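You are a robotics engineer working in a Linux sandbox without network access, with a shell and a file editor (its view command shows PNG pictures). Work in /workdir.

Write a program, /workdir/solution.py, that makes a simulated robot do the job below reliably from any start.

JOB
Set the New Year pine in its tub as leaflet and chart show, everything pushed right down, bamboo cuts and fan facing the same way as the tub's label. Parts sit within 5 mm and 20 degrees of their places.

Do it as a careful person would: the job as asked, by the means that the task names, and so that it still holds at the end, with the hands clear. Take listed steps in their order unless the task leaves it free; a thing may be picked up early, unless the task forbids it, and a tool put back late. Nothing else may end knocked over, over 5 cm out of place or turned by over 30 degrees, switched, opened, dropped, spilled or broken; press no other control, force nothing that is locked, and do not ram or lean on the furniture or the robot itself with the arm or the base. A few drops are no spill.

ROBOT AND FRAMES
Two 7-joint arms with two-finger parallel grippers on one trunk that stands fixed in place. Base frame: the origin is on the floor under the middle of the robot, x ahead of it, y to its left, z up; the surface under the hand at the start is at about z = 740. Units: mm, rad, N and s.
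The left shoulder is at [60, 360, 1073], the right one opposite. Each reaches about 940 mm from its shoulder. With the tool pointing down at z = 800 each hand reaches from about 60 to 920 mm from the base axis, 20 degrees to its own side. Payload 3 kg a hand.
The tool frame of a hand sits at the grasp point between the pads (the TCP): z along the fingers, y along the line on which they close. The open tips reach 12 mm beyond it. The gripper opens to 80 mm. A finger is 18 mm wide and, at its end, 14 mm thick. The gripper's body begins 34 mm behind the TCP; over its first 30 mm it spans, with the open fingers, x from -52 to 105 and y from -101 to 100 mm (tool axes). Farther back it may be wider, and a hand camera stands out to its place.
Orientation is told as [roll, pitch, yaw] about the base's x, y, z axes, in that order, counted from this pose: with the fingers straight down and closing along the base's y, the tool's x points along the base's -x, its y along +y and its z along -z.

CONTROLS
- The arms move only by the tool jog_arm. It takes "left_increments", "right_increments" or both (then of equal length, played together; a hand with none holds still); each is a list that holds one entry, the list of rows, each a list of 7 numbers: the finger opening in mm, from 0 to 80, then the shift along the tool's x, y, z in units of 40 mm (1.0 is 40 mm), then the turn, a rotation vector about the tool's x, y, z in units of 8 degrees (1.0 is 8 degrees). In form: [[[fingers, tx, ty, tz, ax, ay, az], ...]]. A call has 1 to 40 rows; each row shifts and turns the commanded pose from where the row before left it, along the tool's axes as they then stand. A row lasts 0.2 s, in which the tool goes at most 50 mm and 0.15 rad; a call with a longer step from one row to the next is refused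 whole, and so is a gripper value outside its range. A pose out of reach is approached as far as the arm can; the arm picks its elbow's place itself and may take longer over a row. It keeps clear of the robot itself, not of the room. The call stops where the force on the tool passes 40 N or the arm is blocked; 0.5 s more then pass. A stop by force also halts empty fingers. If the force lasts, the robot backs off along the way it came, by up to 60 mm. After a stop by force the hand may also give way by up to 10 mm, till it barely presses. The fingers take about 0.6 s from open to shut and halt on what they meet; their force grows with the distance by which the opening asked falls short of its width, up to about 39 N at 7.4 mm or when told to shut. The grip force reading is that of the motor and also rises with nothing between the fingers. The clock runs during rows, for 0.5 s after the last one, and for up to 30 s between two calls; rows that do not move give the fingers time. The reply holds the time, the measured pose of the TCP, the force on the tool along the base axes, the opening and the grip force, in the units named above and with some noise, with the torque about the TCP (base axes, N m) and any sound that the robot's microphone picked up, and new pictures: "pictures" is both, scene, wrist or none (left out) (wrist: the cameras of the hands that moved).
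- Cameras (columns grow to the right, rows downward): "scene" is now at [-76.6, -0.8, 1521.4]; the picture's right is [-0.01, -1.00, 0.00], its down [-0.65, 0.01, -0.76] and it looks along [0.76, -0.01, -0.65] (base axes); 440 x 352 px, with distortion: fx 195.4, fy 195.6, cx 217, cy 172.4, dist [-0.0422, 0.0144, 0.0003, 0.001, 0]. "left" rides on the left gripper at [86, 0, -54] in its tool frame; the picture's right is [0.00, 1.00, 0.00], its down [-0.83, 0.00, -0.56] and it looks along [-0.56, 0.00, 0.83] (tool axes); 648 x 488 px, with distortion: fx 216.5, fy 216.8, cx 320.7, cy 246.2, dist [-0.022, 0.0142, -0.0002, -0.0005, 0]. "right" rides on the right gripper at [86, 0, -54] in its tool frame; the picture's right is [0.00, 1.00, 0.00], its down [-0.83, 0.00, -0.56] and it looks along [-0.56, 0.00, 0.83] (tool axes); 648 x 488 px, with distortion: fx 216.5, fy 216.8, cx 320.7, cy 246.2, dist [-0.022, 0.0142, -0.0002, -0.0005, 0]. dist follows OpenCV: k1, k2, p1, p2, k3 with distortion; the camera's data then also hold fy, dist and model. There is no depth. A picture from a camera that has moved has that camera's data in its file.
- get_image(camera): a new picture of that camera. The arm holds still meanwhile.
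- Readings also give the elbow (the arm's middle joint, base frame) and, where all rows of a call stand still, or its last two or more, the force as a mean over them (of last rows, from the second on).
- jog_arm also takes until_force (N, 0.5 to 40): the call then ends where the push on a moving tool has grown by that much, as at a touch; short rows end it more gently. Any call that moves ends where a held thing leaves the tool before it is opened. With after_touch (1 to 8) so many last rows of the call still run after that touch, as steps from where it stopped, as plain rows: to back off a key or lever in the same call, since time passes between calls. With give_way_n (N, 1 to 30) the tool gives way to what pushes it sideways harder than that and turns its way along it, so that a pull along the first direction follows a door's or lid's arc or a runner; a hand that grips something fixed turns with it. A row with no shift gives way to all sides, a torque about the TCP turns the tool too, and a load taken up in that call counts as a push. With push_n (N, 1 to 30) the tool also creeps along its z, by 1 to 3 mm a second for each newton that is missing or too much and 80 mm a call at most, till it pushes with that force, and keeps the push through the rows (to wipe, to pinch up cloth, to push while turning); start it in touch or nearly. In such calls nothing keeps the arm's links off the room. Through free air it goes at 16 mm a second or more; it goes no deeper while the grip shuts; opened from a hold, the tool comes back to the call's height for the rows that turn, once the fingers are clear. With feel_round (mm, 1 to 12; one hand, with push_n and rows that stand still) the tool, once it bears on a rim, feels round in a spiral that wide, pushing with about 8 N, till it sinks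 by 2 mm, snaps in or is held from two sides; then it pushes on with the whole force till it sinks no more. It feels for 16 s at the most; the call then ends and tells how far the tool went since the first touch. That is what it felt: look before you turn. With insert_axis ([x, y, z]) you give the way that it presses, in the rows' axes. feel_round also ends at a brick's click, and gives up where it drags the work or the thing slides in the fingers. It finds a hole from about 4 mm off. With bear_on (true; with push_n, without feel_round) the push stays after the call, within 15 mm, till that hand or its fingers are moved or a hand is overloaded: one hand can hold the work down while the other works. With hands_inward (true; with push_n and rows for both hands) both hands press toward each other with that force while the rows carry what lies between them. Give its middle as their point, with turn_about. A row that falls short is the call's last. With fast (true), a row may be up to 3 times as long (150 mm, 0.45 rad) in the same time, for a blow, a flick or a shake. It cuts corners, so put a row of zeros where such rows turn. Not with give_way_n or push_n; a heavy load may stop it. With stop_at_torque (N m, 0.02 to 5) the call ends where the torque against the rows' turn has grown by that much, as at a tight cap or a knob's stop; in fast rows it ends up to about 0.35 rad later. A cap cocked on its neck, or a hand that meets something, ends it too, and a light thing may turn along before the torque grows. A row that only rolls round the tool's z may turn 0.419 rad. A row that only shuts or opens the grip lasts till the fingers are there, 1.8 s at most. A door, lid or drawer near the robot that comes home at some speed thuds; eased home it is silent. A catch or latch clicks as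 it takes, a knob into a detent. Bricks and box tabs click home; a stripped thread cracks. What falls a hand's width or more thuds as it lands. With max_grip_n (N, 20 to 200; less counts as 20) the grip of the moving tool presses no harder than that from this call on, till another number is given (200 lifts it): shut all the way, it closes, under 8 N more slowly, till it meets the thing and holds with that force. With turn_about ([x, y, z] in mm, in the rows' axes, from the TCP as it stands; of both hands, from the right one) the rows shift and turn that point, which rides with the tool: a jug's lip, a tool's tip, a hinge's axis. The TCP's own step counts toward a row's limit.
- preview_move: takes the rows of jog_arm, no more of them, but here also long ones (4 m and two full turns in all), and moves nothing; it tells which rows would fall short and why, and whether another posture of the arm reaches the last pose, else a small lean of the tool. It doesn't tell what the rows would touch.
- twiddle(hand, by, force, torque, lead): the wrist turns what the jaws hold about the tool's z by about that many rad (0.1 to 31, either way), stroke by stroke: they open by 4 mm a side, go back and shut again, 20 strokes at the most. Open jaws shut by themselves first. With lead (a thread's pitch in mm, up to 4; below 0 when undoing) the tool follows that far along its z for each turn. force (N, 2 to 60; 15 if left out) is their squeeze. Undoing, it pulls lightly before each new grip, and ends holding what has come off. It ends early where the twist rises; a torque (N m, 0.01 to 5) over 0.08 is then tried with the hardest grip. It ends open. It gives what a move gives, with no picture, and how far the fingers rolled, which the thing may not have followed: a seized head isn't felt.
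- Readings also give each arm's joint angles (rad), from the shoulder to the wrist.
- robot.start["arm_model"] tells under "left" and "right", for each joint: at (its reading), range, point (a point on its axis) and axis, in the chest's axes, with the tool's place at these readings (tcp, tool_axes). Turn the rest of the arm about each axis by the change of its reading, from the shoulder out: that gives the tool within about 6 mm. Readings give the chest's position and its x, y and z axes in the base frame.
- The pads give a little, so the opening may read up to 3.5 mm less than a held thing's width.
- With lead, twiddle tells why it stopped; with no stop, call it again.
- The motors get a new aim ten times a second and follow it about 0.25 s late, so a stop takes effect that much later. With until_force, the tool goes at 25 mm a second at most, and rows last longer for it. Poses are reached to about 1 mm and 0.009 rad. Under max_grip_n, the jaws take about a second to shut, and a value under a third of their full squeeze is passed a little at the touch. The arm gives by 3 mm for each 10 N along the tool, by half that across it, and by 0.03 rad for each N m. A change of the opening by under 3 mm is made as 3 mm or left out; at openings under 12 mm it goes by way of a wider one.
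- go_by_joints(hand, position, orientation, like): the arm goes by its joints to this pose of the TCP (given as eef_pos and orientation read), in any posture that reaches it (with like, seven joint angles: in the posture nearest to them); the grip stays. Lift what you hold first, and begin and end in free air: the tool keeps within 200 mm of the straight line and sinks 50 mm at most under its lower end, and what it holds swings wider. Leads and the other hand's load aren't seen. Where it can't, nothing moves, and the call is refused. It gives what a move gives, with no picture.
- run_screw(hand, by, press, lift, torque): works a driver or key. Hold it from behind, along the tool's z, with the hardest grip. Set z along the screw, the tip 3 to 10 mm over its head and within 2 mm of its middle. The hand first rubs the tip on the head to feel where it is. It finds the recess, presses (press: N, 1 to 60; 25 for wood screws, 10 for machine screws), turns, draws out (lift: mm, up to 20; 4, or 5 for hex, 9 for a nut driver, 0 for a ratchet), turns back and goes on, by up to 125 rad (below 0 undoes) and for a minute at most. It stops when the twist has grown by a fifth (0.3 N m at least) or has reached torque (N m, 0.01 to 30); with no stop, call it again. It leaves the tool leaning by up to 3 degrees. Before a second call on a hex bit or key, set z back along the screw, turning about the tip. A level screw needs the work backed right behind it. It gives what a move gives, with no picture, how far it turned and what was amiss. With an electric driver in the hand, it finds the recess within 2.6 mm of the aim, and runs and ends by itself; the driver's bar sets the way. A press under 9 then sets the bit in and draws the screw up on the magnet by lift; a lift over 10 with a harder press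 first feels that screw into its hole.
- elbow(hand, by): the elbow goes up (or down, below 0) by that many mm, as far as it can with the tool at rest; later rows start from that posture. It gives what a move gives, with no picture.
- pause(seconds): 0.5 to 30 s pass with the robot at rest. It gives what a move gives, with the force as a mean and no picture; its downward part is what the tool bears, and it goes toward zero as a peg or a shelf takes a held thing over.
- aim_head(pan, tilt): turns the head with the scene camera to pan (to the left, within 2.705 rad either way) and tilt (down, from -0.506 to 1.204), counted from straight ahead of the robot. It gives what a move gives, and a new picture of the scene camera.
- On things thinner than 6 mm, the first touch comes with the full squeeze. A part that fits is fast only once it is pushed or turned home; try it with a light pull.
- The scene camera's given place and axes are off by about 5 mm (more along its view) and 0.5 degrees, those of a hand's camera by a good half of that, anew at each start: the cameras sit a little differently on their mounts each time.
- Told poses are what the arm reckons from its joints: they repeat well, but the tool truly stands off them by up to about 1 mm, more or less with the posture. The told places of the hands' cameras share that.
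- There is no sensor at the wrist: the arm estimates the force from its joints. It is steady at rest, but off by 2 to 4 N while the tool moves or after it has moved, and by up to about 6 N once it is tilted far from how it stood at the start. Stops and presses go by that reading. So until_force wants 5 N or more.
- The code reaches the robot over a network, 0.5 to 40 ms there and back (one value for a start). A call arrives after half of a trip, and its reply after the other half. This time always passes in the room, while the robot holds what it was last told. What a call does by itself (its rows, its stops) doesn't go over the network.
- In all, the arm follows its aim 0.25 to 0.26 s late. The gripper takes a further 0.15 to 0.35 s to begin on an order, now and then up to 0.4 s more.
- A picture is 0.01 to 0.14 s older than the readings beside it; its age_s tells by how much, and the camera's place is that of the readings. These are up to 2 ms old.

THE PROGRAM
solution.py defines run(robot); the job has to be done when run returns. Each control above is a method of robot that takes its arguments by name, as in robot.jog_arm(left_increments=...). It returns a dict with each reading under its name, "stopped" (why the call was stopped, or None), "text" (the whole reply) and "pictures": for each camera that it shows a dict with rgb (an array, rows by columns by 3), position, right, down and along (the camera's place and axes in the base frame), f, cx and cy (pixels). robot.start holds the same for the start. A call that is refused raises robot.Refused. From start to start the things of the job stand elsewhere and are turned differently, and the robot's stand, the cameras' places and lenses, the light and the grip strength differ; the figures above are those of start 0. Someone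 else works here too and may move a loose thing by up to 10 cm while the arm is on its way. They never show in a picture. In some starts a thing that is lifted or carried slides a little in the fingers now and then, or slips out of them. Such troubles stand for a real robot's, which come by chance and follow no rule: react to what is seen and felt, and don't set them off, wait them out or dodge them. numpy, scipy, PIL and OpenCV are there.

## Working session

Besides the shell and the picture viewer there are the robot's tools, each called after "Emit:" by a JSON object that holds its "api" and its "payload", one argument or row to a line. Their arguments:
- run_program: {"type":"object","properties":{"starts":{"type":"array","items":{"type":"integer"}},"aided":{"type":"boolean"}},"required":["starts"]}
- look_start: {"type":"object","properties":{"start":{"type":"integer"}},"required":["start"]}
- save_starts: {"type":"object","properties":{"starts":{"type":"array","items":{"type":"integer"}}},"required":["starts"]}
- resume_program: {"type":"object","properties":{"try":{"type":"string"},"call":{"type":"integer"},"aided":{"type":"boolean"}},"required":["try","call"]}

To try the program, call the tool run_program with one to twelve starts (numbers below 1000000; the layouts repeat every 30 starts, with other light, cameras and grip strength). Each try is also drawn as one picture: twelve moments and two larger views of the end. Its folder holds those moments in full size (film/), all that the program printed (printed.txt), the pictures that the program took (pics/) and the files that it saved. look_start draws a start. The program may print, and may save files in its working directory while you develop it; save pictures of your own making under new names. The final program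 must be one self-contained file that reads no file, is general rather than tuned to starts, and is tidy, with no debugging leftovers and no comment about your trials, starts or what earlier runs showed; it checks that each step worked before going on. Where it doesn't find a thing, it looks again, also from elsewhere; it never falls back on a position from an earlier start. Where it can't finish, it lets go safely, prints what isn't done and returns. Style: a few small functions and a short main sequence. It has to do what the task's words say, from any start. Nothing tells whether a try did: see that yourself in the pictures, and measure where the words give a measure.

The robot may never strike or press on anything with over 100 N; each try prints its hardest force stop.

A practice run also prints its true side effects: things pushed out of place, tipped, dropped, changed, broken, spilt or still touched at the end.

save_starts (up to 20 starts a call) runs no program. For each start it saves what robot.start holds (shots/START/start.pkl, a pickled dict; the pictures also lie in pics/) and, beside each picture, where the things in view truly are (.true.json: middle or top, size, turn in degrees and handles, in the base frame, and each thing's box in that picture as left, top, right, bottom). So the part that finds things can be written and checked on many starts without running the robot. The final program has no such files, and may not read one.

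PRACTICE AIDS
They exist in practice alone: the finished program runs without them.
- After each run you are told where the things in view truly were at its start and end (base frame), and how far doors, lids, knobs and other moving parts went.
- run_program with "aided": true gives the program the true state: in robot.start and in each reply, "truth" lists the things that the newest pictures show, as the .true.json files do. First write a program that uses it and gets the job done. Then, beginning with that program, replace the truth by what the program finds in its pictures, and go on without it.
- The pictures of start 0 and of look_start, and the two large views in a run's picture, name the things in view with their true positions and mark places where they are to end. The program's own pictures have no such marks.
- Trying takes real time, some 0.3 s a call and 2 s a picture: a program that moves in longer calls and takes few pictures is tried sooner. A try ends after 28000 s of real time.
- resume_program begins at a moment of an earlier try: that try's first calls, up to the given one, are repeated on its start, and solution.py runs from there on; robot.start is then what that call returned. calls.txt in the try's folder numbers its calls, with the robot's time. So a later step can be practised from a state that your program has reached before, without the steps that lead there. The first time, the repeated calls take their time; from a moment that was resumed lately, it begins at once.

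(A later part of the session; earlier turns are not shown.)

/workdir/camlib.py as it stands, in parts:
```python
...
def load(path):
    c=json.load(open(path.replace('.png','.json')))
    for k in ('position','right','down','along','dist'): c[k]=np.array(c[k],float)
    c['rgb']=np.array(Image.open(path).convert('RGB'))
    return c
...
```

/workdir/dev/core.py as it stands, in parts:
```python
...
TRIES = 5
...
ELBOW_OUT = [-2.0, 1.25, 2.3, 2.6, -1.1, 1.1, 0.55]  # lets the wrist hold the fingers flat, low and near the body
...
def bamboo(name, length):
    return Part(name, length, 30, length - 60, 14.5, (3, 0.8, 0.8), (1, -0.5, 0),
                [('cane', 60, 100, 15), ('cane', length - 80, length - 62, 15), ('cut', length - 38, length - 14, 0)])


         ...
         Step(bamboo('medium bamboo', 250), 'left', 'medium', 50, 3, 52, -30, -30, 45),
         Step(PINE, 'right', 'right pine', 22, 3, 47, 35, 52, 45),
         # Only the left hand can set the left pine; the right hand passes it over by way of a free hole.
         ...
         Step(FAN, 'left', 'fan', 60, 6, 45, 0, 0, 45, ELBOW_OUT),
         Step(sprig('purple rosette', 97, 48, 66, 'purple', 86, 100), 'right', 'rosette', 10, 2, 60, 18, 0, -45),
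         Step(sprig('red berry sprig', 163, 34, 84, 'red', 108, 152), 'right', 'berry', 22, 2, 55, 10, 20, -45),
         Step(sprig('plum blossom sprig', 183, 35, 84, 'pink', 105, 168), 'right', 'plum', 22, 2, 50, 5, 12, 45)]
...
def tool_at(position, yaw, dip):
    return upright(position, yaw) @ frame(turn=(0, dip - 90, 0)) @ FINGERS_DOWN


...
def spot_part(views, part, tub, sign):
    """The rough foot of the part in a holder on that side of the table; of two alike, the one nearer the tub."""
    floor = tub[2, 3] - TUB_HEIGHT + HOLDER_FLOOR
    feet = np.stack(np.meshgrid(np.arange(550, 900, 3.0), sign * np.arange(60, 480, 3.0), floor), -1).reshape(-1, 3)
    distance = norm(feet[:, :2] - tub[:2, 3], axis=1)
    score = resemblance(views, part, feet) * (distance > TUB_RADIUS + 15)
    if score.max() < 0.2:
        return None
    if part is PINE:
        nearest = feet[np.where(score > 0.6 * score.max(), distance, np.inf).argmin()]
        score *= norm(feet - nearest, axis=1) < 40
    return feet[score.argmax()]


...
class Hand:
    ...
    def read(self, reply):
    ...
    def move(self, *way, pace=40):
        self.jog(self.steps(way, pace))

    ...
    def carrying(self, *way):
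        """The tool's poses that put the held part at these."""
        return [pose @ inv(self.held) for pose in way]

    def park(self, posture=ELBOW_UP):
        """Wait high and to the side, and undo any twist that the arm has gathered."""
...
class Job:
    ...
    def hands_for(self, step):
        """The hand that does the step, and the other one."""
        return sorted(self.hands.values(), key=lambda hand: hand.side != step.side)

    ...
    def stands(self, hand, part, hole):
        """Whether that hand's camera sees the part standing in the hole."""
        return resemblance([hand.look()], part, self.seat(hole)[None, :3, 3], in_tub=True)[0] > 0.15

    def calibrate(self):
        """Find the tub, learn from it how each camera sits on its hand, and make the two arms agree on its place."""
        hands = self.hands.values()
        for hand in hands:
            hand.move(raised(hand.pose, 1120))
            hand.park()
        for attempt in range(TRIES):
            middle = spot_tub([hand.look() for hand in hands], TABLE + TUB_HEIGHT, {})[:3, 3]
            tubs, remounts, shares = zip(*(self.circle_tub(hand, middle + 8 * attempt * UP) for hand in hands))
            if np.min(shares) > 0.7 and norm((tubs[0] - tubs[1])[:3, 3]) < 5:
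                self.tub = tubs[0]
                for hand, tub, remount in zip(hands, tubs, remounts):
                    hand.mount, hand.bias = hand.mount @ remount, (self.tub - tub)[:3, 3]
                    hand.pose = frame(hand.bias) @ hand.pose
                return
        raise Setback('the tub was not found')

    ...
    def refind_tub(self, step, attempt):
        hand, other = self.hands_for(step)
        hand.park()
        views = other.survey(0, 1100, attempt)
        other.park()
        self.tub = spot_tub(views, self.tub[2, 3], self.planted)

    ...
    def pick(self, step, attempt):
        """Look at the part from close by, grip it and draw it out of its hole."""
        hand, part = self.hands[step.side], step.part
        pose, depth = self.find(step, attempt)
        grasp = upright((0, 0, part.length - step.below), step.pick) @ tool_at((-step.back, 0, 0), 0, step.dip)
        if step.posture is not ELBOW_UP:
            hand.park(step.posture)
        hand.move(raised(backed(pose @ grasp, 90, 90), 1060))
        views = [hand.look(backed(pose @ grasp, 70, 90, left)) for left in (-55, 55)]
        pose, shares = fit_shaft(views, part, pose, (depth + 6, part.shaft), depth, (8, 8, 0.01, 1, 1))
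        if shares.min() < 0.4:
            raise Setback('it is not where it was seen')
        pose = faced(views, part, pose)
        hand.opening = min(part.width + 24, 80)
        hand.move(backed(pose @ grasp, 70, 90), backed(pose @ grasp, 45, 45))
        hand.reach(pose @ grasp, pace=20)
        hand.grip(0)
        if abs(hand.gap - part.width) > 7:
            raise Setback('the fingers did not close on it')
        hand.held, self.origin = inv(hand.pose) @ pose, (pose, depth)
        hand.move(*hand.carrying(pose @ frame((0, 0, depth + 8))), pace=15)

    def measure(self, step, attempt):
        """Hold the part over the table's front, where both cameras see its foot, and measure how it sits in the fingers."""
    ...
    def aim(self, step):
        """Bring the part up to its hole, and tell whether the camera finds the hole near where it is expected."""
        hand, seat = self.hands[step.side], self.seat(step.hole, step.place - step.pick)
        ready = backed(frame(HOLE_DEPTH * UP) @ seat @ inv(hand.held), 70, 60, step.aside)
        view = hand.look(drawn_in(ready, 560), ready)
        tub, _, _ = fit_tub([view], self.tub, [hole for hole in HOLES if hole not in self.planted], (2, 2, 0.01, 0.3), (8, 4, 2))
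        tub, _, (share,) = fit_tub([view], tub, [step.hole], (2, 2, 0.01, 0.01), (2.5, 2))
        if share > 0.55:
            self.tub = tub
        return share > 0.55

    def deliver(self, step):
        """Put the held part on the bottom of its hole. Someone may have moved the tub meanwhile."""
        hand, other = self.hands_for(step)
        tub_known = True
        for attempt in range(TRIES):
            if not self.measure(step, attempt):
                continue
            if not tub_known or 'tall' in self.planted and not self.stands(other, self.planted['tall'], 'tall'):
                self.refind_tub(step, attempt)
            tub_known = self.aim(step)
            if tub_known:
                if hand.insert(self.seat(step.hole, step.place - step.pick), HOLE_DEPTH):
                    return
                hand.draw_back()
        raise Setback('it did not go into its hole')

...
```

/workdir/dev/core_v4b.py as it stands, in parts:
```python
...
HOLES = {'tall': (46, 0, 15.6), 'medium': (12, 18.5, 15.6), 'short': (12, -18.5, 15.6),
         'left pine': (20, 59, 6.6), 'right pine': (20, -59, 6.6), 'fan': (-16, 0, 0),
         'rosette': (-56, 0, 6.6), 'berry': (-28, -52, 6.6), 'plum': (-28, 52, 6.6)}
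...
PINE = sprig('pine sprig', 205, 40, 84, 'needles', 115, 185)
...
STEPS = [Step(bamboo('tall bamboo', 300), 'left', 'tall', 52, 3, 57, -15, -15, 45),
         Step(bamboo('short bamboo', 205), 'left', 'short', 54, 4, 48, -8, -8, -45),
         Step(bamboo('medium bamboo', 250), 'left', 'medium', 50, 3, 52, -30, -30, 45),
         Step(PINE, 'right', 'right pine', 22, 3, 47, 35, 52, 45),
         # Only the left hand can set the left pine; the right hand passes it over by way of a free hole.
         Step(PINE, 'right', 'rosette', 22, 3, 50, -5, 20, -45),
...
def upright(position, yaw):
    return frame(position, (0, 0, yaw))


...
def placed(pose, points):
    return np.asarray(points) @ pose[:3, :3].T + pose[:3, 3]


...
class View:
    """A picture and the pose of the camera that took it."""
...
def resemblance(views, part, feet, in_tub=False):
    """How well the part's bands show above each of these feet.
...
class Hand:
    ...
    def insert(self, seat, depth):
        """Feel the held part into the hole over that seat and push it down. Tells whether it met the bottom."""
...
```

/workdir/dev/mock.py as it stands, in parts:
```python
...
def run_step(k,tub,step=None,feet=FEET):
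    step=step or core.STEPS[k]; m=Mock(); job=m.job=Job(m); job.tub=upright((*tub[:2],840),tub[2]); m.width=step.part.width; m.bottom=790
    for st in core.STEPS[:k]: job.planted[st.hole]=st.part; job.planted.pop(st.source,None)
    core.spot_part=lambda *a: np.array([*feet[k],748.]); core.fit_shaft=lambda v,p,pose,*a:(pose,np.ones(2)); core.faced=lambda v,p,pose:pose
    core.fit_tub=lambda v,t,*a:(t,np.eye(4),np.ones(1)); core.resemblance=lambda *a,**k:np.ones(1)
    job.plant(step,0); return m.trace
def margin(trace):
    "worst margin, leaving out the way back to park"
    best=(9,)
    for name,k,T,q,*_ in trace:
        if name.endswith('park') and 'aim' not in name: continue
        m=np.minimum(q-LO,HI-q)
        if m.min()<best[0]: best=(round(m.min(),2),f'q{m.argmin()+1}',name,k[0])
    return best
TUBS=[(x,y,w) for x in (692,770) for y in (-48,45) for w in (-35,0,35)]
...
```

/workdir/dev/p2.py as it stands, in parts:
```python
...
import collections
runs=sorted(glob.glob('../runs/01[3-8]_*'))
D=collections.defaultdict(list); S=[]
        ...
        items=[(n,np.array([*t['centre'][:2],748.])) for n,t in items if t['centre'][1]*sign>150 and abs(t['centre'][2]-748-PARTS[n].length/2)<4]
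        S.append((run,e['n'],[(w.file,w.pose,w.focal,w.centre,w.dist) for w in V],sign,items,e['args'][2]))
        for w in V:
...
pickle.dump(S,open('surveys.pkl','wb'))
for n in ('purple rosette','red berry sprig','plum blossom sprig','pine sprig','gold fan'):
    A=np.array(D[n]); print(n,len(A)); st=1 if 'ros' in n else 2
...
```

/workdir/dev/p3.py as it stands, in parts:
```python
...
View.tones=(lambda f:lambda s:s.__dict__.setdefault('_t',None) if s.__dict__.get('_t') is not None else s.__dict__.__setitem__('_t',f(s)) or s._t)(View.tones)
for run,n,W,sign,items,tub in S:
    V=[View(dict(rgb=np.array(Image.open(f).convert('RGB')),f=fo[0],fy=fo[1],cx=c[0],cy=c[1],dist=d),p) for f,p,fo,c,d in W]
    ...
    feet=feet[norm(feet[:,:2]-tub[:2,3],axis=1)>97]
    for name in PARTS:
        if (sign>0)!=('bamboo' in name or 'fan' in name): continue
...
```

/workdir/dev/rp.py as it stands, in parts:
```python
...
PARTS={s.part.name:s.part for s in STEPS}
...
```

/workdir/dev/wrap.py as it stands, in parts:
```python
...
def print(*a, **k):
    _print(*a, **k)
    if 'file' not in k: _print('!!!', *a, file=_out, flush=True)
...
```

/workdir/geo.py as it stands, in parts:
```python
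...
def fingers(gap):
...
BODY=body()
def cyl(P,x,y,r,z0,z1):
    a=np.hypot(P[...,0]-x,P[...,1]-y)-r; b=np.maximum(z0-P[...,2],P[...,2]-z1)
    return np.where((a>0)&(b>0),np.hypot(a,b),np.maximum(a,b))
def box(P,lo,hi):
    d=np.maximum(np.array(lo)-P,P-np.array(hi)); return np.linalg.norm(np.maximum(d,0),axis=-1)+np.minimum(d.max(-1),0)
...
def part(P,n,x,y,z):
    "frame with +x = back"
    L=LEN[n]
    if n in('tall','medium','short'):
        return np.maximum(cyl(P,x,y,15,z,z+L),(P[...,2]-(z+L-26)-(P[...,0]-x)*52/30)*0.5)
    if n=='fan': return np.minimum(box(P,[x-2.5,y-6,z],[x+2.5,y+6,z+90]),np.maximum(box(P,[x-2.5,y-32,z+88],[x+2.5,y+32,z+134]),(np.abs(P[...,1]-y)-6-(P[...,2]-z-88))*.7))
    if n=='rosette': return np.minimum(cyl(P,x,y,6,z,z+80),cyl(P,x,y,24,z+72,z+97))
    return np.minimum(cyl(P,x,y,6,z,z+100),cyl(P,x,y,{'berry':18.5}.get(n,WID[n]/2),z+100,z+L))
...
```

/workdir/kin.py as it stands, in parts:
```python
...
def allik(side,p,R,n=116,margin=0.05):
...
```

```bash
cd /workdir && for s in 31 48; do echo "#### $s"; grep -E "=====|FAKE|!!!|STOP|REFUSED|spot_tub|SOUND| 1 holes|touch" runs/020_start$s/dev.txt | cut -c1-110 | awk '/touch/{n++; next} {if(n) print "      touches", n; n=0; print}' | tail -n +5; done
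```

```text
#### 31
    FAKE 18 60 -2
    39 fit_tub [59.5  22.27 -0.27 -2.8 ] [0.04] 1 holes 
    51 spot_tub [ 0.    1.   -0.27 -2.5 ] 
    52 fit_tub [ 0.23 -0.   -0.27 -1.86] [1.] 1 holes 
      touches 1
===== 1 short bamboo left 146.0
    FAKE 325 30 14
    86 spot_tub [ 0.    1.   -0.27 -2.5 ] 
    87 fit_tub [ 0.39 -0.3  -0.27 -1.9 ] [1.] 1 holes 
      touches 1
===== 2 medium bamboo left 220.5
    FAKE 43 60 -6
    115 fit_tub [41.77 40.98 -0.27 -8.32] [0.17] 1 holes 
    127 spot_tub [ 0.    1.   -0.27 -2.5 ] 
    128 fit_tub [-0.24  0.04 -0.27 -1.86] [1.] 1 holes 
      touches 1
===== 3 pine sprig right 312.8
    FAKE 127 30 0
    156 fit_tub [-20.41  23.53  -0.27  -2.37] [0.] 1 holes 
    168 spot_tub [ 0.   -1.   -0.27 -2.5 ] (1.9s)
    169 fit_tub [ 1.87 -0.09 -0.27 -2.02] [1.] 1 holes 
      touches 1
===== 4 pine sprig right 408.1
    FAKE 306 60 11
    197 fit_tub [ 34.7  -48.88  -0.27   9.07] [0.06] 1 holes 
    209 spot_tub [ 0.    1.   -0.27 -2.5 ] (2.2s)
    210 fit_tub [ 0.35 -1.25 -0.27 -2.05] [1.] 1 holes 
      touches 1
===== 5 pine sprig left 501.4
    FAKE 341 30 -20
    242 spot_tub [ 0.    1.   -0.27 -2.5 ] (2.5s)
    243 fit_tub [-1.66 -0.23 -0.27 -2.16] [1.] 1 holes 
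      touches 1
===== 6 gold fan left 574.7
    FAKE 239 8 -8
    273 fit_tub [ -0.9   -8.96  -0.27 -10.1 ] [0.44] 1 holes 
    280 REFUSED go_by_joints it found no way there; nothing moved
    282 REFUSED go_by_joints it found no way there; nothing moved
    288 spot_tub [ 0.    1.   -0.27 -2.5 ] (2.6s)
    289 fit_tub [-0.33 -0.93 -0.27 -2.11] [1.] 1 holes 
      touches 1
===== 7 purple rosette right 681.6
    FAKE 238 60 9
    323 spot_tub [-2.   -1.   -0.27 -2.5 ] (2.9s)
    324 fit_tub [-0.02 -1.64 -0.27 -2.34] [1.] 1 holes 
      touches 1
===== 8 red berry sprig right 761.2
    FAKE 98 15 11
    352 fit_tub [-6.94  5.11 -0.27  8.68] [0.94] 1 holes 
      touches 2
===== 9 plum blossom sprig right 822.8
    FAKE 47 8 -24
    387 spot_tub [-2.   -1.   -0.27 -2.5 ] (3.6s)
    388 fit_tub [-1.56 -0.98 -0.27 -2.51] [1.] 1 holes 
    388 fit_tub [-1.55 -0.98 -0.27 -2.51] [1.] 1 holes 
      touches 1
!!! The New Year pine is set up.
#### 48
    FAKE 225 60 23
    39 fit_tub [-42.08 -43.28  -0.1   23.29] [0.12] 1 holes 
    51 spot_tub [-1.  -2.  -0.1  1. ] 
    52 fit_tub [-0.17 -0.75 -0.11  0.56] [1.] 1 holes 
      touches 2
===== 1 short bamboo left 147.5
    FAKE 158 8 19
    83 fit_tub [-6.45 -1.07 -0.11 19.39] [0.21] 1 holes 
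    95 spot_tub [-1.   -2.   -0.11 -0.5 ] 
    96 fit_tub [-0.64 -0.67 -0.11 -0.17] [1.] 1 holes 
      touches 2
===== 2 medium bamboo left 242.5
    118 STOP stopped in row 3 (left hand): the held thing left the tool; the commanded pose is now the  [-0.2,
!!! The medium bamboo needs another try: it slipped out of the fingers.
    FAKE 77 8 19
    143 fit_tub [-0.56  4.1  -0.11 18.95] [0.08] 1 holes 
    155 spot_tub [-1.   -2.   -0.11 -0.5 ] 
    156 fit_tub [-0.71 -0.89 -0.11 -0.14] [1.] 1 holes 
      touches 1
===== 3 pine sprig right 363.1
    FAKE 247 30 -10
    184 fit_tub [-13.09 -29.19  -0.11 -10.41] [0.19] 1 holes 
    196 spot_tub [ 1.   -2.   -0.11 -0.5 ] (1.9s)
    197 fit_tub [ 0.47 -0.93 -0.11 -0.21] [0.94] 1 holes 
      touches 1
===== 4 pine sprig right 458.3
    FAKE 292 60 -22
    231 spot_tub [ 1.   -2.   -0.11 -0.5 ] (2.1s)
    232 fit_tub [-0.32 -1.27 -0.11 -0.21] [1.] 1 holes 
      touches 1
===== 5 pine sprig left 533.2
    FAKE 186 60 -22
    264 spot_tub [ 1.    0.   -0.11  2.5 ] (2.4s)
    265 fit_tub [ 0.84 -1.54 -0.11  2.28] [1.] 1 holes 
      touches 1
===== 6 gold fan left 606.9
    FAKE 340 60 -10
    296 REFUSED go_by_joints it found no way there; nothing moved
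    298 REFUSED go_by_joints it found no way there; nothing moved
    304 spot_tub [ 1.    0.   -0.11 -0.5 ] (2.5s)
    305 fit_tub [-0.47 -1.36 -0.11 -0.32] [1.] 1 holes 
      touches 2
===== 7 purple rosette right 695.6
    FAKE 162 60 -5
    334 fit_tub [-55.97  18.91  -0.11  -5.32] [0.56] 1 holes 
    368 fit_tub [-55.27  20.    -0.11  -5.34] [0.62] 1 holes 
    402 fit_tub [-54.    20.98  -0.11  -5.36] [0.5] 1 holes 
    414 spot_tub [-1.    0.   -0.11 -0.5 ] (2.9s)
    415 fit_tub [-0.5  -1.81 -0.11 -0.39] [1.] 1 holes 
      touches 4
===== 8 red berry sprig right 971.8
    FAKE 241 15 0
    453 REFUSED go_by_joints it found no way there; nothing moved
    455 REFUSED go_by_joints it found no way there; nothing moved
    461 spot_tub [-1.    0.   -0.11 -0.5 ] (3.3s)
    462 fit_tub [ 0.6  -1.62 -0.11 -0.42] [1.] 1 holes 
      touches 1
===== 9 plum blossom sprig right 1054.6
    FAKE 337 8 -21
    496 spot_tub [-1.    0.   -0.11 -0.5 ] (3.0s)
    497 fit_tub [-0.9  -1.49 -0.1  -0.49] [1.] 1 holes 
    497 fit_tub [-0.9  -1.54 -0.1  -0.49] [1.] 1 holes 
      touches 1
!!! The New Year pine is set up.
```

```bash
cd /workdir && grep -h " 1 holes" runs/01[3-9]*/dev.txt | sed 's/.*\] \[\(.*\)\] 1 holes.*/\1/' | sort -n | uniq -c | head -12; python - <<'E'
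import pickle,glob,numpy as np,sys
sys.path.insert(0,'dev'); from core import *
np.set_printoptions(suppress=True,precision=1)
R={}
for run in sorted(glob.glob('runs/0[12][01359]_*')):
    try: L=pickle.load(open(run+'/log.pkl','rb'))
    except Exception: continue
    L=L[0] if isinstance(L,tuple) else L
    T=[e['truth'] for e in L if e.get('truth')]
    last={}; pines=[]
    for tr in T:
        for t in tr: last[t['name']]=t
        p=[t for t in tr if t['name']=='pine sprig']; pines=p if len(p)==2 else pines
    t=last['straw tub']; tub=upright((*t['centre'][:2],790),t['yaw']+90); out=[]
    for s in STEPS:
        if s.part is not PINE or s.hole=='rosette': continue
        seat=placed(tub,(*HOLES[s.hole][:2],s.part.length/2))
        q=min(pines,key=lambda q:norm(q['centre']-seat)); d=(q['centre']-seat)@tub[:3,:3]
        if norm(d)<20 and q['tilt']>=2: R.setdefault(s.hole,[]).append((run[5:],d[:2],q['tilt'],round(norm(d[:2]),1)))
for k,v in R.items():
    print(k)
    for x in v: print('  ',*x)
print(q)
E
```

```text
      1 0.92
      1 0.96
     91 1.
right pine
   010_start1 [2.  3.6] 3 4.1
   010_start2 [4.  3.4] 3 5.3
   010_start4 [2.8 4.2] 3 5.1
   011_start10 [3.1 3. ] 3 4.3
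   011_start11 [2.4 3.3] 3 4.1
   011_start13 [-2.5  2.6] 3 3.6
   011_start5 [2.4 2.9] 3 3.8
   011_start6 [1.7 3.9] 3 4.3
   011_start7 [2.1 2.5] 3 3.3
   011_start8 [1.5 3.8] 3 4.1
   013_start1 [2.  2.6] 2 3.3
   015_start10 [4.4 2.7] 3 5.2
   019_start19 [2.7 1.1] 3 2.9
   019_start9 [-2.2 -2.1] 2 3.0
   020_start48 [3.  2.5] 3 3.9
left pine
   011_start10 [-2.7  3. ] 3 4.0
   011_start14 [0.4 2.5] 2 2.5
   011_start7 [ 0.5 -3.6] 2 3.6
   011_start8 [ 0.1 -1.8] 2 1.8
   011_start9 [-2.3 -2.3] 2 3.2
   013_start1 [-2.   0.7] 2 2.1
   019_start19 [-1.6 -3.3] 2 3.6
   019_start5 [ 2.5 -0.6] 2 2.6
   019_start9 [1.6 2.4] 2 2.9
{'name': 'pine sprig', 'centre': [748.0, 96.0, 892.0], 'size': [40.0, 40.0, 205.0], 'yaw': -102.0, 'tilt': 0, 'foot_top_z': [790.0, 995.0]}
```

```bash
cd /workdir/dev && python - <<'E'
s=open('core.py').read()
s=s.replace("""        if share > 0.55:
            self.tub = tub
        return share > 0.55
""","""        if share > 0.75:
            self.tub = tub
        return share > 0.75
""")
s=s.replace("""        tub_known = True
        for attempt in range(TRIES):
            if not self.measure(step, attempt):
                continue
            if not tub_known or 'tall' in self.planted and not self.stands(other, self.planted['tall'], 'tall'):
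                self.refind_tub(step, attempt)
            tub_known = self.aim(step)
            if tub_known:
""","""        for attempt in range(TRIES):
            if not self.measure(step, attempt):
                continue
            if attempt or 'tall' in self.planted and not self.stands(other, self.planted['tall'], 'tall'):
                self.refind_tub(step, attempt)
            if self.aim(step):
""")
s=s.replace("""        hand, other = self.hands_for(step)
        hand.park()
        views = other.survey""","""        hand, other = self.hands_for(step)
        hand.park(step.posture)
        views = other.survey""")
s=s.replace("""                hand.park()
                hand.move(*hand.carrying(drawn_in""","""                hand.park(step.posture)
                hand.move(*hand.carrying(drawn_in""")
open('core.py','w').write(s)
E
sed -i "s#'../runs/01\[3-8\]_\*'#'../runs/0[12][90]_*'#; s#for n in ('purple rosette','red berry sprig','plum blossom sprig','pine sprig','gold fan'):#for n in ():#" p2.py && sed -i "s#runs=sorted(glob.glob('../runs/0\[12\]\[90\]_\*'))#runs=sorted(glob.glob('../runs/019_*')+glob.glob('../runs/020_*'))#; s#e\['args'\]\[2\]))#e['args'][2],name))#" p2.py && python p2.py && sed -i "s/for run,n,W,sign,items,tub in S:/for run,n,W,sign,items,tub,name in S:/; s/    for name in PARTS:/    for name in [name]:/" p3.py && python p3.py
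```

```text
tall bamboo          6 true [0.76 0.82 0.82] false max 0.4 dx [-4. -1. -1.] dy [-3.  0.  0.]
short bamboo         6 true [0.79 0.84 0.86] false max 0.66 dx [-4. -4. -1.] dy [-1. -1.  2.]
medium bamboo        7 true [0.75 0.79 0.82] false max 0.42 dx [-4. -1. -1.] dy [-2. -2.  1.]
pine sprig           18 true [0.42 0.59 0.72] false max 0.19 dx [-1.  1.  6.] dy [-2.   0.5  1. ]
gold fan             6 true [0.48 0.5  0.54] false max 0.07 dx [-4. -4. -1.] dy [-1.  2.  2.]
purple rosette       6 true [0.41 0.46 0.52] false max 0.1 dx [-5. -2.  1.] dy [-1.  2.  2.]
red berry sprig      6 true [0.49 0.55 0.59] false max 0.09 dx [-2.  -0.5  1. ] dy [-2.  1.  1.]
plum blossom sprig   6 true [0.39 0.48 0.52] false max 0.12 dx [-1.  2.  5.] dy [-2.  -0.5  1. ]
```

```bash
cd /workdir/dev && cat > p6.py <<'E'
from rp import *
S=pickle.load(open('surveys.pkl','rb'))
View.tones=(lambda f:lambda s:s._t if s.__dict__.get('_t') is not None else s.__dict__.__setitem__('_t',f(s)) or s._t)(View.tones)
exec(sys.argv[1] if len(sys.argv)>1 else '')
for run,n,W,sign,items,tub,name in S:
    if 'bamboo' not in name: continue
    V=[View(dict(rgb=np.array(Image.open(f).convert('RGB')),f=fo[0],fy=fo[1],cx=c[0],cy=c[1],dist=d),p) for f,p,fo,c,d in W]
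    feet=np.stack(np.meshgrid(np.arange(550,900,3.0),sign*np.arange(60,480,3.0),748),-1).reshape(-1,3)
    feet=feet[norm(feet[:,:2]-tub[:2,3],axis=1)>97]; P=PARTS[name]
    sc=resemblance(V,P,feet); f=dict(items)[name]; d=norm(feet-f,axis=1); j=(sc*(d>40)).argmax(); k=(sc*(d<40)).argmax()
    B=lambda p:np.array([resemblance(V,P._replace(bands=[b]),p[None])[0] for b in P.bands])
    print(run[-11:],name[:5],sc[k].round(2),feet[k]-f,B(feet[k]),'|',sc[j].round(2),feet[j][:2],B(feet[j]))
E
python p6.py
```

```text
019_start19 tall  0.78 [-4.  0.  0.] [0.87 0.57 0.96] | 0.39 [730. 351.] [0.19 0.36 0.88]
019_start19 short 0.82 [-4. -1.  0.] [0.93 0.61 0.95] | 0.66 [778. 198.] [0.8  0.94 0.39]
019_start19 mediu 0.78 [-1.  1.  0.] [0.8  0.62 0.95] | 0.42 [730. 210.] [0.22 0.37 0.91]
/019_start2 tall  0.82 [-1.  0.  0.] [0.82 0.7  0.96] | 0.38 [730. 351.] [0.17 0.37 0.83]
/019_start2 short 0.85 [-4. -1.  0.] [0.88 0.74 0.93] | 0.62 [781. 195.] [0.74 0.84 0.39]
/019_start2 mediu 0.82 [-1. -2.  0.] [0.81 0.72 0.93] | 0.42 [730. 210.] [0.21 0.4  0.87]
/019_start5 tall  0.82 [-4.  0.  0.] [0.85 0.67 0.96] | 0.4 [730. 351.] [0.19 0.36 0.92]
/019_start5 short 0.84 [-4.  2.  0.] [0.91 0.68 0.96] | 0.65 [778. 198.] [0.79 0.86 0.41]
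/019_start5 mediu 0.82 [-4.  1.  0.] [0.83 0.69 0.95] | 0.42 [730. 210.] [0.23 0.36 0.88]
/019_start9 tall  0.82 [-1.  0.  0.] [0.89 0.65 0.95] | 0.38 [730. 348.] [0.15 0.4  0.88]
/019_start9 short 0.83 [-1. -1.  0.] [0.93 0.67 0.93] | 0.63 [781. 198.] [0.77 0.9  0.37]
/019_start9 mediu 0.79 [-1.  1.  0.] [0.8  0.67 0.91] | 0.41 [730. 210.] [0.21 0.39 0.83]
020_start31 tall  0.82 [-1. -3.  0.] [0.89 0.65 0.96] | 0.38 [730. 348.] [0.18 0.36 0.86]
020_start31 short 0.86 [-4. -1.  0.] [0.95 0.71 0.95] | 0.65 [781. 195.] [0.79 0.89 0.39]
020_start31 mediu 0.82 [-4. -2.  0.] [0.81 0.7  0.96] | 0.41 [730. 207.] [0.25 0.36 0.79]
020_start48 tall  0.76 [-1.  0.  0.] [0.89 0.52 0.94] | 0.38 [730. 348.] [0.17 0.37 0.89]
020_start48 short 0.79 [-4. -1.  0.] [0.95 0.55 0.95] | 0.65 [781. 195.] [0.76 0.84 0.42]
020_start48 mediu 0.75 [-4. -2.  0.] [0.79 0.56 0.95] | 0.42 [730. 210.] [0.25 0.34 0.91]
020_start48 mediu 0.78 [-1. -2.  0.] [0.77 0.64 0.96] | 0.4 [730. 210.] [0.27 0.35 0.71]
```

```bash
cd /workdir/dev && for b in "-92,-74,-44,-24" "-88,-72,-48,-28"; do python p6.py "
a=($b)
for k,P in list(PARTS.items()):
    if 'bamboo' in k: PARTS[k]=P._replace(bands=[P.bands[0],('cane',P.length+a[0],P.length+a[1],15),('cut',P.length+a[2],P.length+a[3],0)])
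S=[s for s in S if 'start48' in s[0] or 'start19' in s[0]]"; echo; done
```

```text
019_start19 tall  0.76 [-1.  0.  0.] [0.88 0.53 0.95] | 0.37 [730. 348.] [0.16 0.42 0.76]
019_start19 short 0.81 [ 5. -1.  0.] [0.94 0.58 0.96] | 0.52 [802. 198.] [0.49 0.49 0.6 ]
019_start19 mediu 0.78 [ 8. -2.  0.] [0.83 0.61 0.96] | 0.41 [730. 210.] [0.22 0.4  0.76]
020_start48 tall  0.77 [2. 0. 0.] [0.9  0.53 0.96] | 0.37 [730. 348.] [0.17 0.4  0.75]
020_start48 short 0.8 [-4. -1.  0.] [0.95 0.56 0.95] | 0.51 [796. 186.] [0.51 0.51 0.5 ]
020_start48 mediu 0.76 [-4. -2.  0.] [0.79 0.58 0.95] | 0.41 [730. 210.] [0.25 0.36 0.78]
020_start48 mediu 0.76 [-10.   1.   0.] [0.76 0.6  0.96] | 0.39 [814. 189.] [0.37 0.19 0.89]

019_start19 tall  0.77 [2. 0. 0.] [0.87 0.55 0.95] | 0.35 [730. 348.] [0.16 0.41 0.65]
019_start19 short 0.82 [ 5. -1.  0.] [0.94 0.63 0.94] | 0.49 [802. 198.] [0.49 0.48 0.5 ]
019_start19 mediu 0.8 [ 8. -2.  0.] [0.83 0.65 0.93] | 0.39 [730. 210.] [0.22 0.4  0.67]
020_start48 tall  0.79 [5. 0. 0.] [0.88 0.58 0.97] | 0.35 [730. 348.] [0.17 0.4  0.66]
020_start48 short 0.81 [ 5. -1.  0.] [0.93 0.6  0.96] | 0.47 [796. 186.] [0.51 0.5  0.4 ]
020_start48 mediu 0.77 [ 5. -2.  0.] [0.8  0.6  0.97] | 0.39 [730. 210.] [0.25 0.36 0.66]
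020_start48 mediu 0.77 [ 5. -2.  0.] [0.78 0.61 0.96] | 0.39 [811. 189.] [0.38 0.17 0.9 ]
```

```bash
cd /workdir/dev && for b in "-82,-64,-44,-22"; do python p6.py "
a=($b)
for k,P in list(PARTS.items()):
    if 'bamboo' in k: PARTS[k]=P._replace(bands=[P.bands[0],('cane',P.length+a[0],P.length+a[1],15),('cut',P.length+a[2],P.length+a[3],0)])
"; echo; done | cut -c1-75
```

```text
019_start19 tall  0.78 [-1.  0.  0.] [0.88 0.57 0.95] | 0.37 [730. 348.] [0
019_start19 short 0.82 [-1. -1.  0.] [0.94 0.61 0.94] | 0.53 [781. 198.] [0
019_start19 mediu 0.77 [-1.  1.  0.] [0.8  0.62 0.91] | 0.4 [730. 210.] [0.
/019_start2 tall  0.82 [-1.  0.  0.] [0.82 0.72 0.92] | 0.36 [730. 348.] [0
/019_start2 short 0.84 [-1. -1.  0.] [0.89 0.74 0.89] | 0.52 [799. 186.] [0
/019_start2 mediu 0.81 [-1. -2.  0.] [0.81 0.74 0.88] | 0.39 [730. 210.] [0
/019_start5 tall  0.82 [-1.  0.  0.] [0.85 0.68 0.95] | 0.38 [730. 351.] [0
/019_start5 short 0.83 [-1.  2.  0.] [0.91 0.69 0.93] | 0.53 [796. 189.] [0
/019_start5 mediu 0.81 [-4.  1.  0.] [0.83 0.71 0.89] | 0.4 [730. 213.] [0.
/019_start9 tall  0.81 [2. 0. 0.] [0.89 0.65 0.93] | 0.36 [730. 348.] [0.15
/019_start9 short 0.82 [ 2. -1.  0.] [0.93 0.67 0.89] | 0.52 [802. 186.] [0
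/019_start9 mediu 0.77 [ 5. -2.  0.] [0.79 0.66 0.89] | 0.38 [730. 210.] [0
020_start31 tall  0.83 [2. 0. 0.] [0.92 0.64 0.96] | 0.36 [730. 348.] [0.18
020_start31 short 0.86 [-1. -1.  0.] [0.95 0.71 0.93] | 0.52 [784. 195.] [0
020_start31 mediu 0.81 [-1. -2.  0.] [0.81 0.7  0.94] | 0.37 [730. 210.] [0
020_start48 tall  0.77 [2. 0. 0.] [0.9  0.53 0.96] | 0.37 [730. 348.] [0.17
020_start48 short 0.8 [-4. -1.  0.] [0.95 0.57 0.95] | 0.53 [781. 195.] [0.
020_start48 mediu 0.76 [-1. -2.  0.] [0.78 0.58 0.96] | 0.41 [730. 210.] [0
020_start48 mediu 0.78 [-1. -2.  0.] [0.77 0.65 0.96] | 0.38 [730. 201.] [0
```

```bash
cd /workdir && sed -i "s/('cane', length - 80, length - 62, 15), ('cut', length - 38, length - 14, 0)/('cane', length - 82, length - 64, 15), ('cut', length - 44, length - 22, 0)/; s/if score.max() < 0.2:/if score.max() < 0.25:/" dev/core.py && cat geo.py && ls runs/020_start31
```

```text
from kin import *
def boxpts(lo,hi,s=4):
    ax=[np.linspace(a,b,max(2,int((b-a)/s)+1)) for a,b in zip(lo,hi)]
    G=np.stack(np.meshgrid(*ax,indexing='ij'),-1).reshape(-1,3)
    return G[((G==np.array(lo))|(G==np.array(hi))).any(1)]
def fingers(gap):
    P=[]
    for z in np.arange(12,-35,-2.):
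        out=14 if z>-4 else min(26,14+(-4-z)*12/18); inn=0 if z>-5 else min(11,(-5-z)*0.3)
        w=9 if z>-5 else 10.5
        for x in (-w,-w/2,0,w/2,w):
            for y in np.linspace(inn,out,5):
                P+= [[x,gap/2+y,z],[x,-gap/2-y,z]]
    return np.array(P)
def body():
    B=boxpts([-1,-101,-115],[1,101,-34],1.0); B=B[np.random.RandomState(0).rand(len(B))<0]
    P=[]
    for b in (34,40,50,60,75,92,110,122):
        w=np.interp(b,[34,40,92,122],[17,20,31,22])
        for y in np.linspace(-102,102,35):
            ww=w if abs(y)<40 else np.interp(abs(y),[40,102],[w,min(w,20)])
            for x in (np.linspace(-ww,ww,7) if b==34 or abs(y)>101 else (-ww,ww)): P.append([x,y,-b])
    P=[np.array(P),boxpts([-52,-13,-80],[-29,13,-44],6)]
    c=boxpts([-12,-14,-12],[12,14,12],8)@Ry(np.array(-0.59)).T+[92,0,-64]; P.append(c)
    P.append(np.linspace([25,0,-93],[82,0,-72],8))
    t=np.linspace(0,2*np.pi,24,endpoint=False)
    for b,r in ((107,45),(130,45),(160,45),(190,47),(220,48),(255,45)): P.append(np.c_[r*np.cos(t),r*np.sin(t),-b+0*t])
    for b in (115,150):
        for r in (60,88):
            for s in (-25,25): P.append([[-r*.707+s*.707,-r*.707-s*.707,-b]])
    return np.vstack(P)
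BODY=body()
def cyl(P,x,y,r,z0,z1):
    a=np.hypot(P[...,0]-x,P[...,1]-y)-r; b=np.maximum(z0-P[...,2],P[...,2]-z1)
    return np.where((a>0)&(b>0),np.hypot(a,b),np.maximum(a,b))
def box(P,lo,hi):
    d=np.maximum(np.array(lo)-P,P-np.array(hi)); return np.linalg.norm(np.maximum(d,0),axis=-1)+np.minimum(d.max(-1),0)
LEN=dict(tall=300,medium=250,short=205,pineL=205,pineR=205,plum=183,berry=163,fan=134,rosette=97)
WID=dict(tall=30,medium=30,short=30,pineL=40,pineR=40,plum=35,berry=34,fan=12,rosette=48)
HOLE=dict(tall=(0,44.5),medium=(-19,10),short=(19,10),pineL=(-60,18),pineR=(60,18),plum=(-53,-30.5),berry=(53,-30.5),fan=(0,-18.5),rosette=(0,-59))
HOME=dict(tall=(770,360),medium=(770,200),short=(770,280),pineL=(770,-200),pineR=(770,-360),plum=(770,-280),berry=(630,-220),fan=(630,220),rosette=(630,-320))
def part(P,n,x,y,z):
    "frame with +x = back"
    L=LEN[n]
    if n in('tall','medium','short'):
        return np.maximum(cyl(P,x,y,15,z,z+L),(P[...,2]-(z+L-26)-(P[...,0]-x)*52/30)*0.5)
    if n=='fan': return np.minimum(box(P,[x-2.5,y-6,z],[x+2.5,y+6,z+90]),np.maximum(box(P,[x-2.5,y-32,z+88],[x+2.5,y+32,z+134]),(np.abs(P[...,1]-y)-6-(P[...,2]-z-88))*.7))
    if n=='rosette': return np.minimum(cyl(P,x,y,6,z,z+80),cyl(P,x,y,24,z+72,z+97))
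    return np.minimum(cyl(P,x,y,6,z,z+100),cyl(P,x,y,{'berry':18.5}.get(n,WID[n]/2),z+100,z+L))
def intub(P,names):
    d=cyl(P,0,0,88,740,842)
    for n in names: d=np.minimum(d,part(P,n,HOLE[n][1],-HOLE[n][0],790))
    return d
def handclear(n,names,h,yaw,dip,up=0,back=0,gap=None):
    R=tool(yaw,dip); f=np.array([np.cos(np.radians(yaw)),np.sin(np.radians(yaw)),0])
    p=np.array([HOLE[n][1],-HOLE[n][0],790+LEN[n]-h+up])-back*f
    F=fingers((gap or WID[n])+6)@R.T+p; B=BODY@R.T+p
    own=part(B,n,HOLE[n][1],-HOLE[n][0],790+up).min()
    return min(intub(np.vstack([F,B]),names).min(),own)
def place(tub,u,v):
    a=np.radians(tub[2]); return np.array([tub[0]+v*np.cos(a)+u*np.sin(a),tub[1]+v*np.sin(a)-u*np.cos(a)])
def nsol(side,p,R):
    Q=allik(side,p,R,n=58,margin=0.08)
    Q=Q[(Q[:,3]>0.75)&(np.abs(Q[:,1])<1.45)&(np.abs(Q[:,0])<1.7)]
    return len(Q)
TUBS=[(x,y,a) for x in (690,775) for y in (-55,45) for a in (-36,-12,12,36)]
calls.txt
dev.txt
film
film.png
log.pkl
pics
printed.txt
solution.py
```

```bash
cd /workdir/dev && cat > m4.py <<'E'
from mock import *
import geo
from geo import cyl,box,part,fingers,BODY
NAME={0:'tall',1:'short',2:'medium',3:'pineR',4:'pineL',5:'pineL',6:'fan',7:'rosette',8:'berry',9:'plum'}
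HOME={0:(770,360),1:(770,280),2:(770,200),3:(771,-199),4:(770,-359),6:(630,220),7:(630,-320),8:(630,-220),9:(770,-280)}
def cloud(n):
    G=np.stack(np.meshgrid(np.arange(-34,35,2.),np.arange(-34,35,2.),np.arange(0,301,5.)),-1).reshape(-1,3); d=part(G,n,0,0,0); return G[(d<=0.01)&(d>-1.2)][::3]
CL={n:cloud(n) for n in set(NAME.values())}
def clear(k,tub,step=None):
    tr=run_step(k,tub,step); TI=inv(upright((*tub[:2],0),tub[2])); n=NAME[k]; R={}
    planted={}
    for j in range(k):
        planted[STEPS[j].hole]=NAME[j]; planted.pop(STEPS[j].source,None)
    planted.pop(STEPS[k].source,None)
    for name,side,T,q,gap,held in tr[::2]:
        H=placed(T,np.vstack([BODY[::2],fingers(gap)[::7]])); sets=[('hand',H)]
        if held is not None and 'insert' not in name: sets.append(('part',placed(T@held,CL[n])))
        for what,P in sets:
            Q=placed(TI,P); D={}
            for j,h in HOME.items():
                if j>k: D['home '+NAME[j]]=part(P,NAME[j],*h,748).min()
            for hole,m in planted.items(): D[m]=part(Q,m,*HOLES[hole][:2],790).min()
            if what=='hand' or 'pick' not in name:
                D['tub']=cyl(Q,0,0,90,740,840).min(); D['table']=box(P,[517,-600,700],[1100,600,740]).min()
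                D['holders']=min(box(P,lo,hi).min() for lo,hi in (([745,165,740],[795,395,782]),([745,-395,740],[795,-165,782]),([605,195,740],[655,245,782]),([605,-350,740],[655,-190,782])))
            if what=='hand' and held is None and side==STEPS[k].side:
                own=part(Q,n,*HOLES[STEPS[k].hole][:2],790) if 'pick' not in name and 'find' not in name else part(Q,n,*HOLES['rosette'][:2],790) if k==5 else part(P,n,*HOME[k],748)
                if gap>STEPS[k].part.width+5: D['own']=own.min()
            for o,d in D.items():
                key=(name,what,o)
                if d<R.get(key,99): R[key]=d
    return R
if __name__=='__main__':
    exec(sys.argv[2] if len(sys.argv)>2 else '')
    TT=[(x,y,w) for x,y in ((692,-48),(692,45),(770,-48),(770,45)) for w in (-35,35)]
    for k in eval(sys.argv[1]):
        W={}
        for t in TT:
            for key,d in clear(k,t).items():
                if d<W.get(key,(99,))[0]: W[key]=(d,t)
        print(k,NAME[k],np.array(sorted(margin(run_step(k,t))[0] for t in TUBS)[:4]))
        for key,(d,t) in sorted(W.items(),key=lambda x:x[1][0])[:6]:
            if d<14: print('    ',round(d,1),*key,t)
E
time python m4.py "range(10)"
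```

```text
0 tall [0.25 0.25 0.25 0.25]
     7.9 pick.reach hand own (692, -48, -35)
     8.0 let_go hand own (770, -48, 35)
1 short [0.16 0.16 0.17 0.17]
     6.9 insert hand tall (692, 45, 35)
     6.9 insert.feel hand tall (770, -48, -35)
     6.9 insert.reach hand tall (770, -48, -35)
     8.0 let_go hand own (770, 45, 35)
     10.3 pick hand home medium (692, -48, -35)
     10.4 let_go hand tall (770, -48, -35)
2 medium [0.25 0.25 0.25 0.25]
     7.7 insert.feel hand short (692, -48, -35)
     8.1 let_go hand own (770, -48, 35)
     12.0 pick.reach hand own (692, -48, -35)
     13.6 insert.feel hand tall (692, -48, -35)
3 pineR [0.03 0.17 0.25 0.25]
     3.9 insert.feel hand short (692, -48, 35)
     7.9 pick.reach hand own (692, -48, -35)
     8.0 let_go hand own (770, 45, 35)
     10.4 pick.reach hand home plum (692, -48, -35)
     10.8 let_go hand short (692, 45, 35)
4 pineL [0.25 0.25 0.25 0.25]
     8.0 let_go hand own (770, -48, -35)
     11.1 pick.reach hand own (692, -48, -35)
5 pineL [0.25 0.25 0.25 0.25]
     2.4 insert.feel hand medium (770, 45, 35)
     6.8 pick.reach hand own (692, -48, -35)
     8.0 let_go hand own (692, -48, -35)
     9.3 let_go hand medium (692, -48, -35)
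     10.7 insert.reach hand medium (692, 45, -35)
6 fan [-0.11 -0.11 -0.1  -0.1 ]
     4.3 insert.feel hand short (692, -48, 35)
     4.3 insert.reach hand short (692, -48, 35)
     4.3 insert hand short (692, -48, 35)
     5.7 insert hand medium (692, -48, 35)
     5.7 insert.feel hand medium (692, -48, 35)
     5.7 insert.reach hand medium (692, -48, 35)
7 rosette [0.14 0.14 0.14 0.14]
     8.0 let_go hand own (770, 45, -35)
     12.0 pick.reach hand own (692, -48, -35)
8 berry [-0.65 -0.6  -0.6  -0.55]
     3.8 insert.feel hand fan (692, -48, 35)
     6.5 let_go hand own (692, -48, -35)
     10.5 pick.reach hand own (692, -48, -35)
     10.8 insert.reach hand pineR (692, -48, 35)
     10.8 insert.feel hand pineR (692, 45, 35)
     10.9 insert hand pineR (692, -48, 35)
9 plum [-0.37  0.25  0.25  0.25]
     8.0 let_go hand own (692, -48, 35)
     8.5 insert.feel hand medium (770, -48, -35)
     9.9 let_go hand medium (770, -48, -35)
     10.4 insert.feel hand fan (692, 45, -35)
     10.7 insert.feel hand berry (692, 45, -35)
     12.0 pick.reach hand own (692, -48, -35)
real	0m34.118s
user	0m34.210s
sys	0m0.078s
```

```bash
cd /workdir/dev && python m4.py "[3,7]" "STEPS[3]=STEPS[3]._replace(pick=42); STEPS[7]=STEPS[7]._replace(place=8)"; python m4.py "[3,7,8]" "STEPS[3]=STEPS[3]._replace(pick=45,place=54); STEPS[7]=STEPS[7]._replace(pick=15,place=8); STEPS[8]=STEPS[8]._replace(pick=20,place=22)";  python m4.py "[8]" "STEPS[8]=STEPS[8]._replace(pick=16,place=24,dip=58)"
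```

```text
3 pineR [0.25 0.25 0.25 0.25]
     3.9 insert.feel hand short (770, 45, -35)
     8.0 let_go hand own (770, -48, -35)
     10.8 let_go hand short (770, -48, -35)
     12.1 pick.reach hand own (692, -48, -35)
     13.8 pick.reach hand home plum (692, -48, -35)
7 rosette [0.14 0.14 0.14 0.14]
     8.0 let_go hand own (770, 45, -35)
     12.0 pick.reach hand own (692, -48, -35)
     13.8 let_go hand home berry (770, -48, 35)
3 pineR [0.25 0.25 0.25 0.25]
     4.3 insert.feel hand short (770, 45, -35)
     7.9 pick.reach hand own (692, -48, -35)
     8.0 let_go hand own (692, 45, 35)
     13.3 pick.reach hand home plum (692, -48, -35)
7 rosette [0.14 0.14 0.14 0.14]
     8.0 let_go hand own (692, -48, -35)
     12.0 pick.reach hand own (692, -48, -35)
     12.1 pick hand home berry (692, -48, -35)
     13.9 let_go hand home berry (770, -48, 35)
8 berry [-0.22 -0.15 -0.03  0.07]
     4.5 insert.feel hand fan (692, -48, 35)
     6.5 let_go hand own (692, 45, 35)
     6.6 pick.reach hand own (692, -48, -35)
     9.8 insert.reach hand pineR (692, 45, 35)
     9.8 insert.feel hand pineR (692, -48, 35)
     9.9 insert hand pineR (692, 45, 35)
8 berry [0.07 0.17 0.25 0.25]
     5.5 insert.feel hand fan (692, 45, -35)
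     6.5 let_go hand own (770, 45, 35)
     9.1 insert.feel hand pineR (770, 45, 35)
     9.1 insert.reach hand pineR (692, 45, 35)
     9.1 insert hand pineR (692, 45, -35)
     10.5 pick.reach hand own (692, -48, -35)
```

```bash
cd /workdir/dev && sed -i "s/'right pine', 22, 3, 47, 35, 52, 45)/'right pine', 22, 3, 47, 43, 53, 45)/; s/'rosette', 10, 2, 60, 18, 0, -45)/'rosette', 10, 2, 60, 18, 8, -45)/; s/'berry', 22, 2, 55, 10, 20, -45)/'berry', 22, 2, 58, 16, 24, -45)/" core.py && cat > m5.py <<'E'
from mock import *
T=tool_at((470,330,1170),-15,55)
Q=allik('left',T[:3,3],T[:3,:3],n=60,margin=0.05)
Q=Q[(Q[:,1]>0.3)&(Q[:,2]>0.5)&(Q[:,0]<0)]
TT=[(x,y,w) for x,y in ((692,-48),(692,45),(770,-48),(770,45)) for w in (-35,35)]
for q in Q[np.argsort(Q[:,0])]:
    core.ELBOW_OUT[:]=q.tolist()
    R=sorted((margin([t for t in run_step(6,t) if t[1]=='left']),t) for t in TT)
    print(q,np.array([r[0][0] for r in R]),R[0][0][1:3],R[0][1])
E
python m5.py
```

```text
[-2.69  0.84  2.75  2.72 -0.33  0.63  0.04] [-2.38 -2.38 -2.38 -2.38 -2.38 -2.38 -2.38 -2.38] ('q3', 'pick.reach') (692, -48, -35)
[-2.59  0.88  2.66  2.71 -0.46  0.66  0.14] [-1.37 -1.37 -1.29 -1.21 -1.15 -1.13 -1.12 -1.12] ('q3', 'aim.look') (692, 45, -35)
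[-2.48  0.92  2.57  2.7  -0.6   0.71  0.23] [-1.32 -1.32 -0.71 -0.71 -0.62 -0.62 -0.62 -0.62] ('q3', 'aim.look') (692, 45, -35)
[-2.37  0.98  2.49  2.69 -0.74  0.77  0.33] [-1.31 -1.31 -0.77 -0.77 -0.77 -0.77 -0.77 -0.77] ('q3', 'aim.look') (692, 45, -35)
[-2.24  1.06  2.41  2.67 -0.88  0.86  0.43] [-2.41 -2.41 -2.38 -2.26 -1.31 -1.31 -0.99 -0.99] ('q7', 'aim.look') (692, -48, 35)
[-2.1   1.18  2.34  2.65 -1.02  1.    0.52] [-2.44 -2.44 -2.39 -2.28 -1.31 -1.31 -1.16 -1.16] ('q7', 'aim.look') (692, -48, 35)
[-1.91  1.37  2.29  2.63 -1.19  1.21  0.62] [-0.13 -0.13 -0.12 -0.12  0.23  0.23  0.23  0.23] ('q7', 'aim.look') (692, 45, 35)
```

```bash
cd /workdir/dev && sed -i 's/n=60,margin=0.05/n=240,margin=0.02/; s/&(Q\[:,0\]<0)\]/\&(Q[:,0]<0)\&(Q[:,0]>-2.1)]/' m5.py && python m5.py; python - <<'E'
import pickle,glob,numpy as np
for run in sorted(glob.glob('../runs/0[12][790]_*')):
    try: L=pickle.load(open(run+'/log.pkl','rb'))[0]
    except Exception: continue
    if not isinstance(L,list): continue
    for e in L:
        if e.get('call')=='go_by_joints' and e['left_joint angles'][1]>0.5: print(run[-11:],e['n'],e['left_joint angles'])
E
```

```text
[-2.06  1.22  2.32  2.64 -1.05  1.03  0.54] [-0.1 -0.1 -0.1 -0.1 -0.1 -0.1 -0.1 -0.1] ('q7', 'aim.look') (692, 45, 35)
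[-2.02  1.26  2.31  2.64 -1.09  1.08  0.57] [-0.11 -0.11 -0.1  -0.1   0.04  0.04  0.04  0.04] ('q7', 'aim.look') (692, 45, 35)
[-1.97  1.3   2.3   2.63 -1.13  1.13  0.59] [-0.12 -0.12 -0.11 -0.11  0.12  0.12  0.12  0.12] ('q7', 'aim.look') (692, 45, 35)
[-1.92  1.36  2.29  2.63 -1.18  1.19  0.62] [-0.13 -0.13 -0.12 -0.12  0.23  0.23  0.23  0.23] ('q7', 'aim.look') (692, 45, 35)
[-1.87  1.42  2.28  2.62 -1.22  1.26  0.64] [-0.13 -0.13 -0.12 -0.12  0.29  0.29  0.29  0.29] ('q7', 'aim.look') (692, 45, 35)
[-1.8   1.49  2.28  2.62 -1.27  1.34  0.66] [-0.13 -0.13 -0.12 -0.12  0.25  0.26  0.26  0.26] ('q7', 'aim.look') (692, 45, 35)
[-1.73  1.58  2.28  2.61 -1.33  1.45  0.69] [-0.12 -0.12 -0.11 -0.11  0.17  0.17  0.2   0.2 ] ('q7', 'aim.look') (692, 45, 35)
[-1.62  1.69  2.3   2.6  -1.4   1.58  0.71] [-0.1  -0.1  -0.09 -0.09  0.07  0.08  0.11  0.11] ('q7', 'aim.look') (692, 45, 35)
/017_start5 28 [-2.009, 1.26, 2.309, 2.635, -1.103, 1.089, 0.578]
/017_start5 39 [-0.838, 0.833, 1.19, 2.351, -1.908, 0.784, 1.731]
/017_start7 28 [-2.007, 1.271, 2.306, 2.637, -1.108, 1.094, 0.576]
/017_start7 39 [-0.838, 0.824, 1.187, 2.351, -1.895, 0.77, 1.721]
019_start19 193 [-2.009, 1.271, 2.307, 2.637, -1.105, 1.094, 0.574]
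019_start19 204 [-0.876, 0.908, 1.232, 2.358, -1.929, 0.848, 1.702]
/019_start2 193 [-2.007, 1.274, 2.304, 2.637, -1.107, 1.093, 0.574]
/019_start2 204 [-0.867, 0.906, 1.23, 2.353, -1.925, 0.852, 1.7]
/019_start5 193 [-2.009, 1.269, 2.309, 2.639, -1.108, 1.094, 0.579]
/019_start5 204 [-0.859, 0.869, 1.211, 2.354, -1.913, 0.808, 1.7]
/019_start9 199 [-2.007, 1.269, 2.307, 2.635, -1.105, 1.093, 0.572]
/019_start9 210 [-0.874, 0.908, 1.23, 2.354, -1.934, 0.845, 1.702]
020_start31 259 [-2.012, 1.265, 2.309, 2.637, -1.107, 1.089, 0.576]
020_start31 270 [-0.859, 0.881, 1.213, 2.353, -1.93, 0.824, 1.717]
020_start31 277 [-0.843, 0.855, 1.196, 2.342, -1.892, 0.791, 1.702]
020_start31 288 [-1.955, 1.326, 2.29, 2.63, -1.154, 1.152, 0.599]
020_start48 281 [-2.009, 1.269, 2.309, 2.635, -1.103, 1.093, 0.572]
020_start48 292 [-0.843, 0.853, 1.199, 2.351, -1.915, 0.803, 1.719]
020_start48 304 [-1.944, 1.333, 2.292, 2.628, -1.161, 1.168, 0.599]
```

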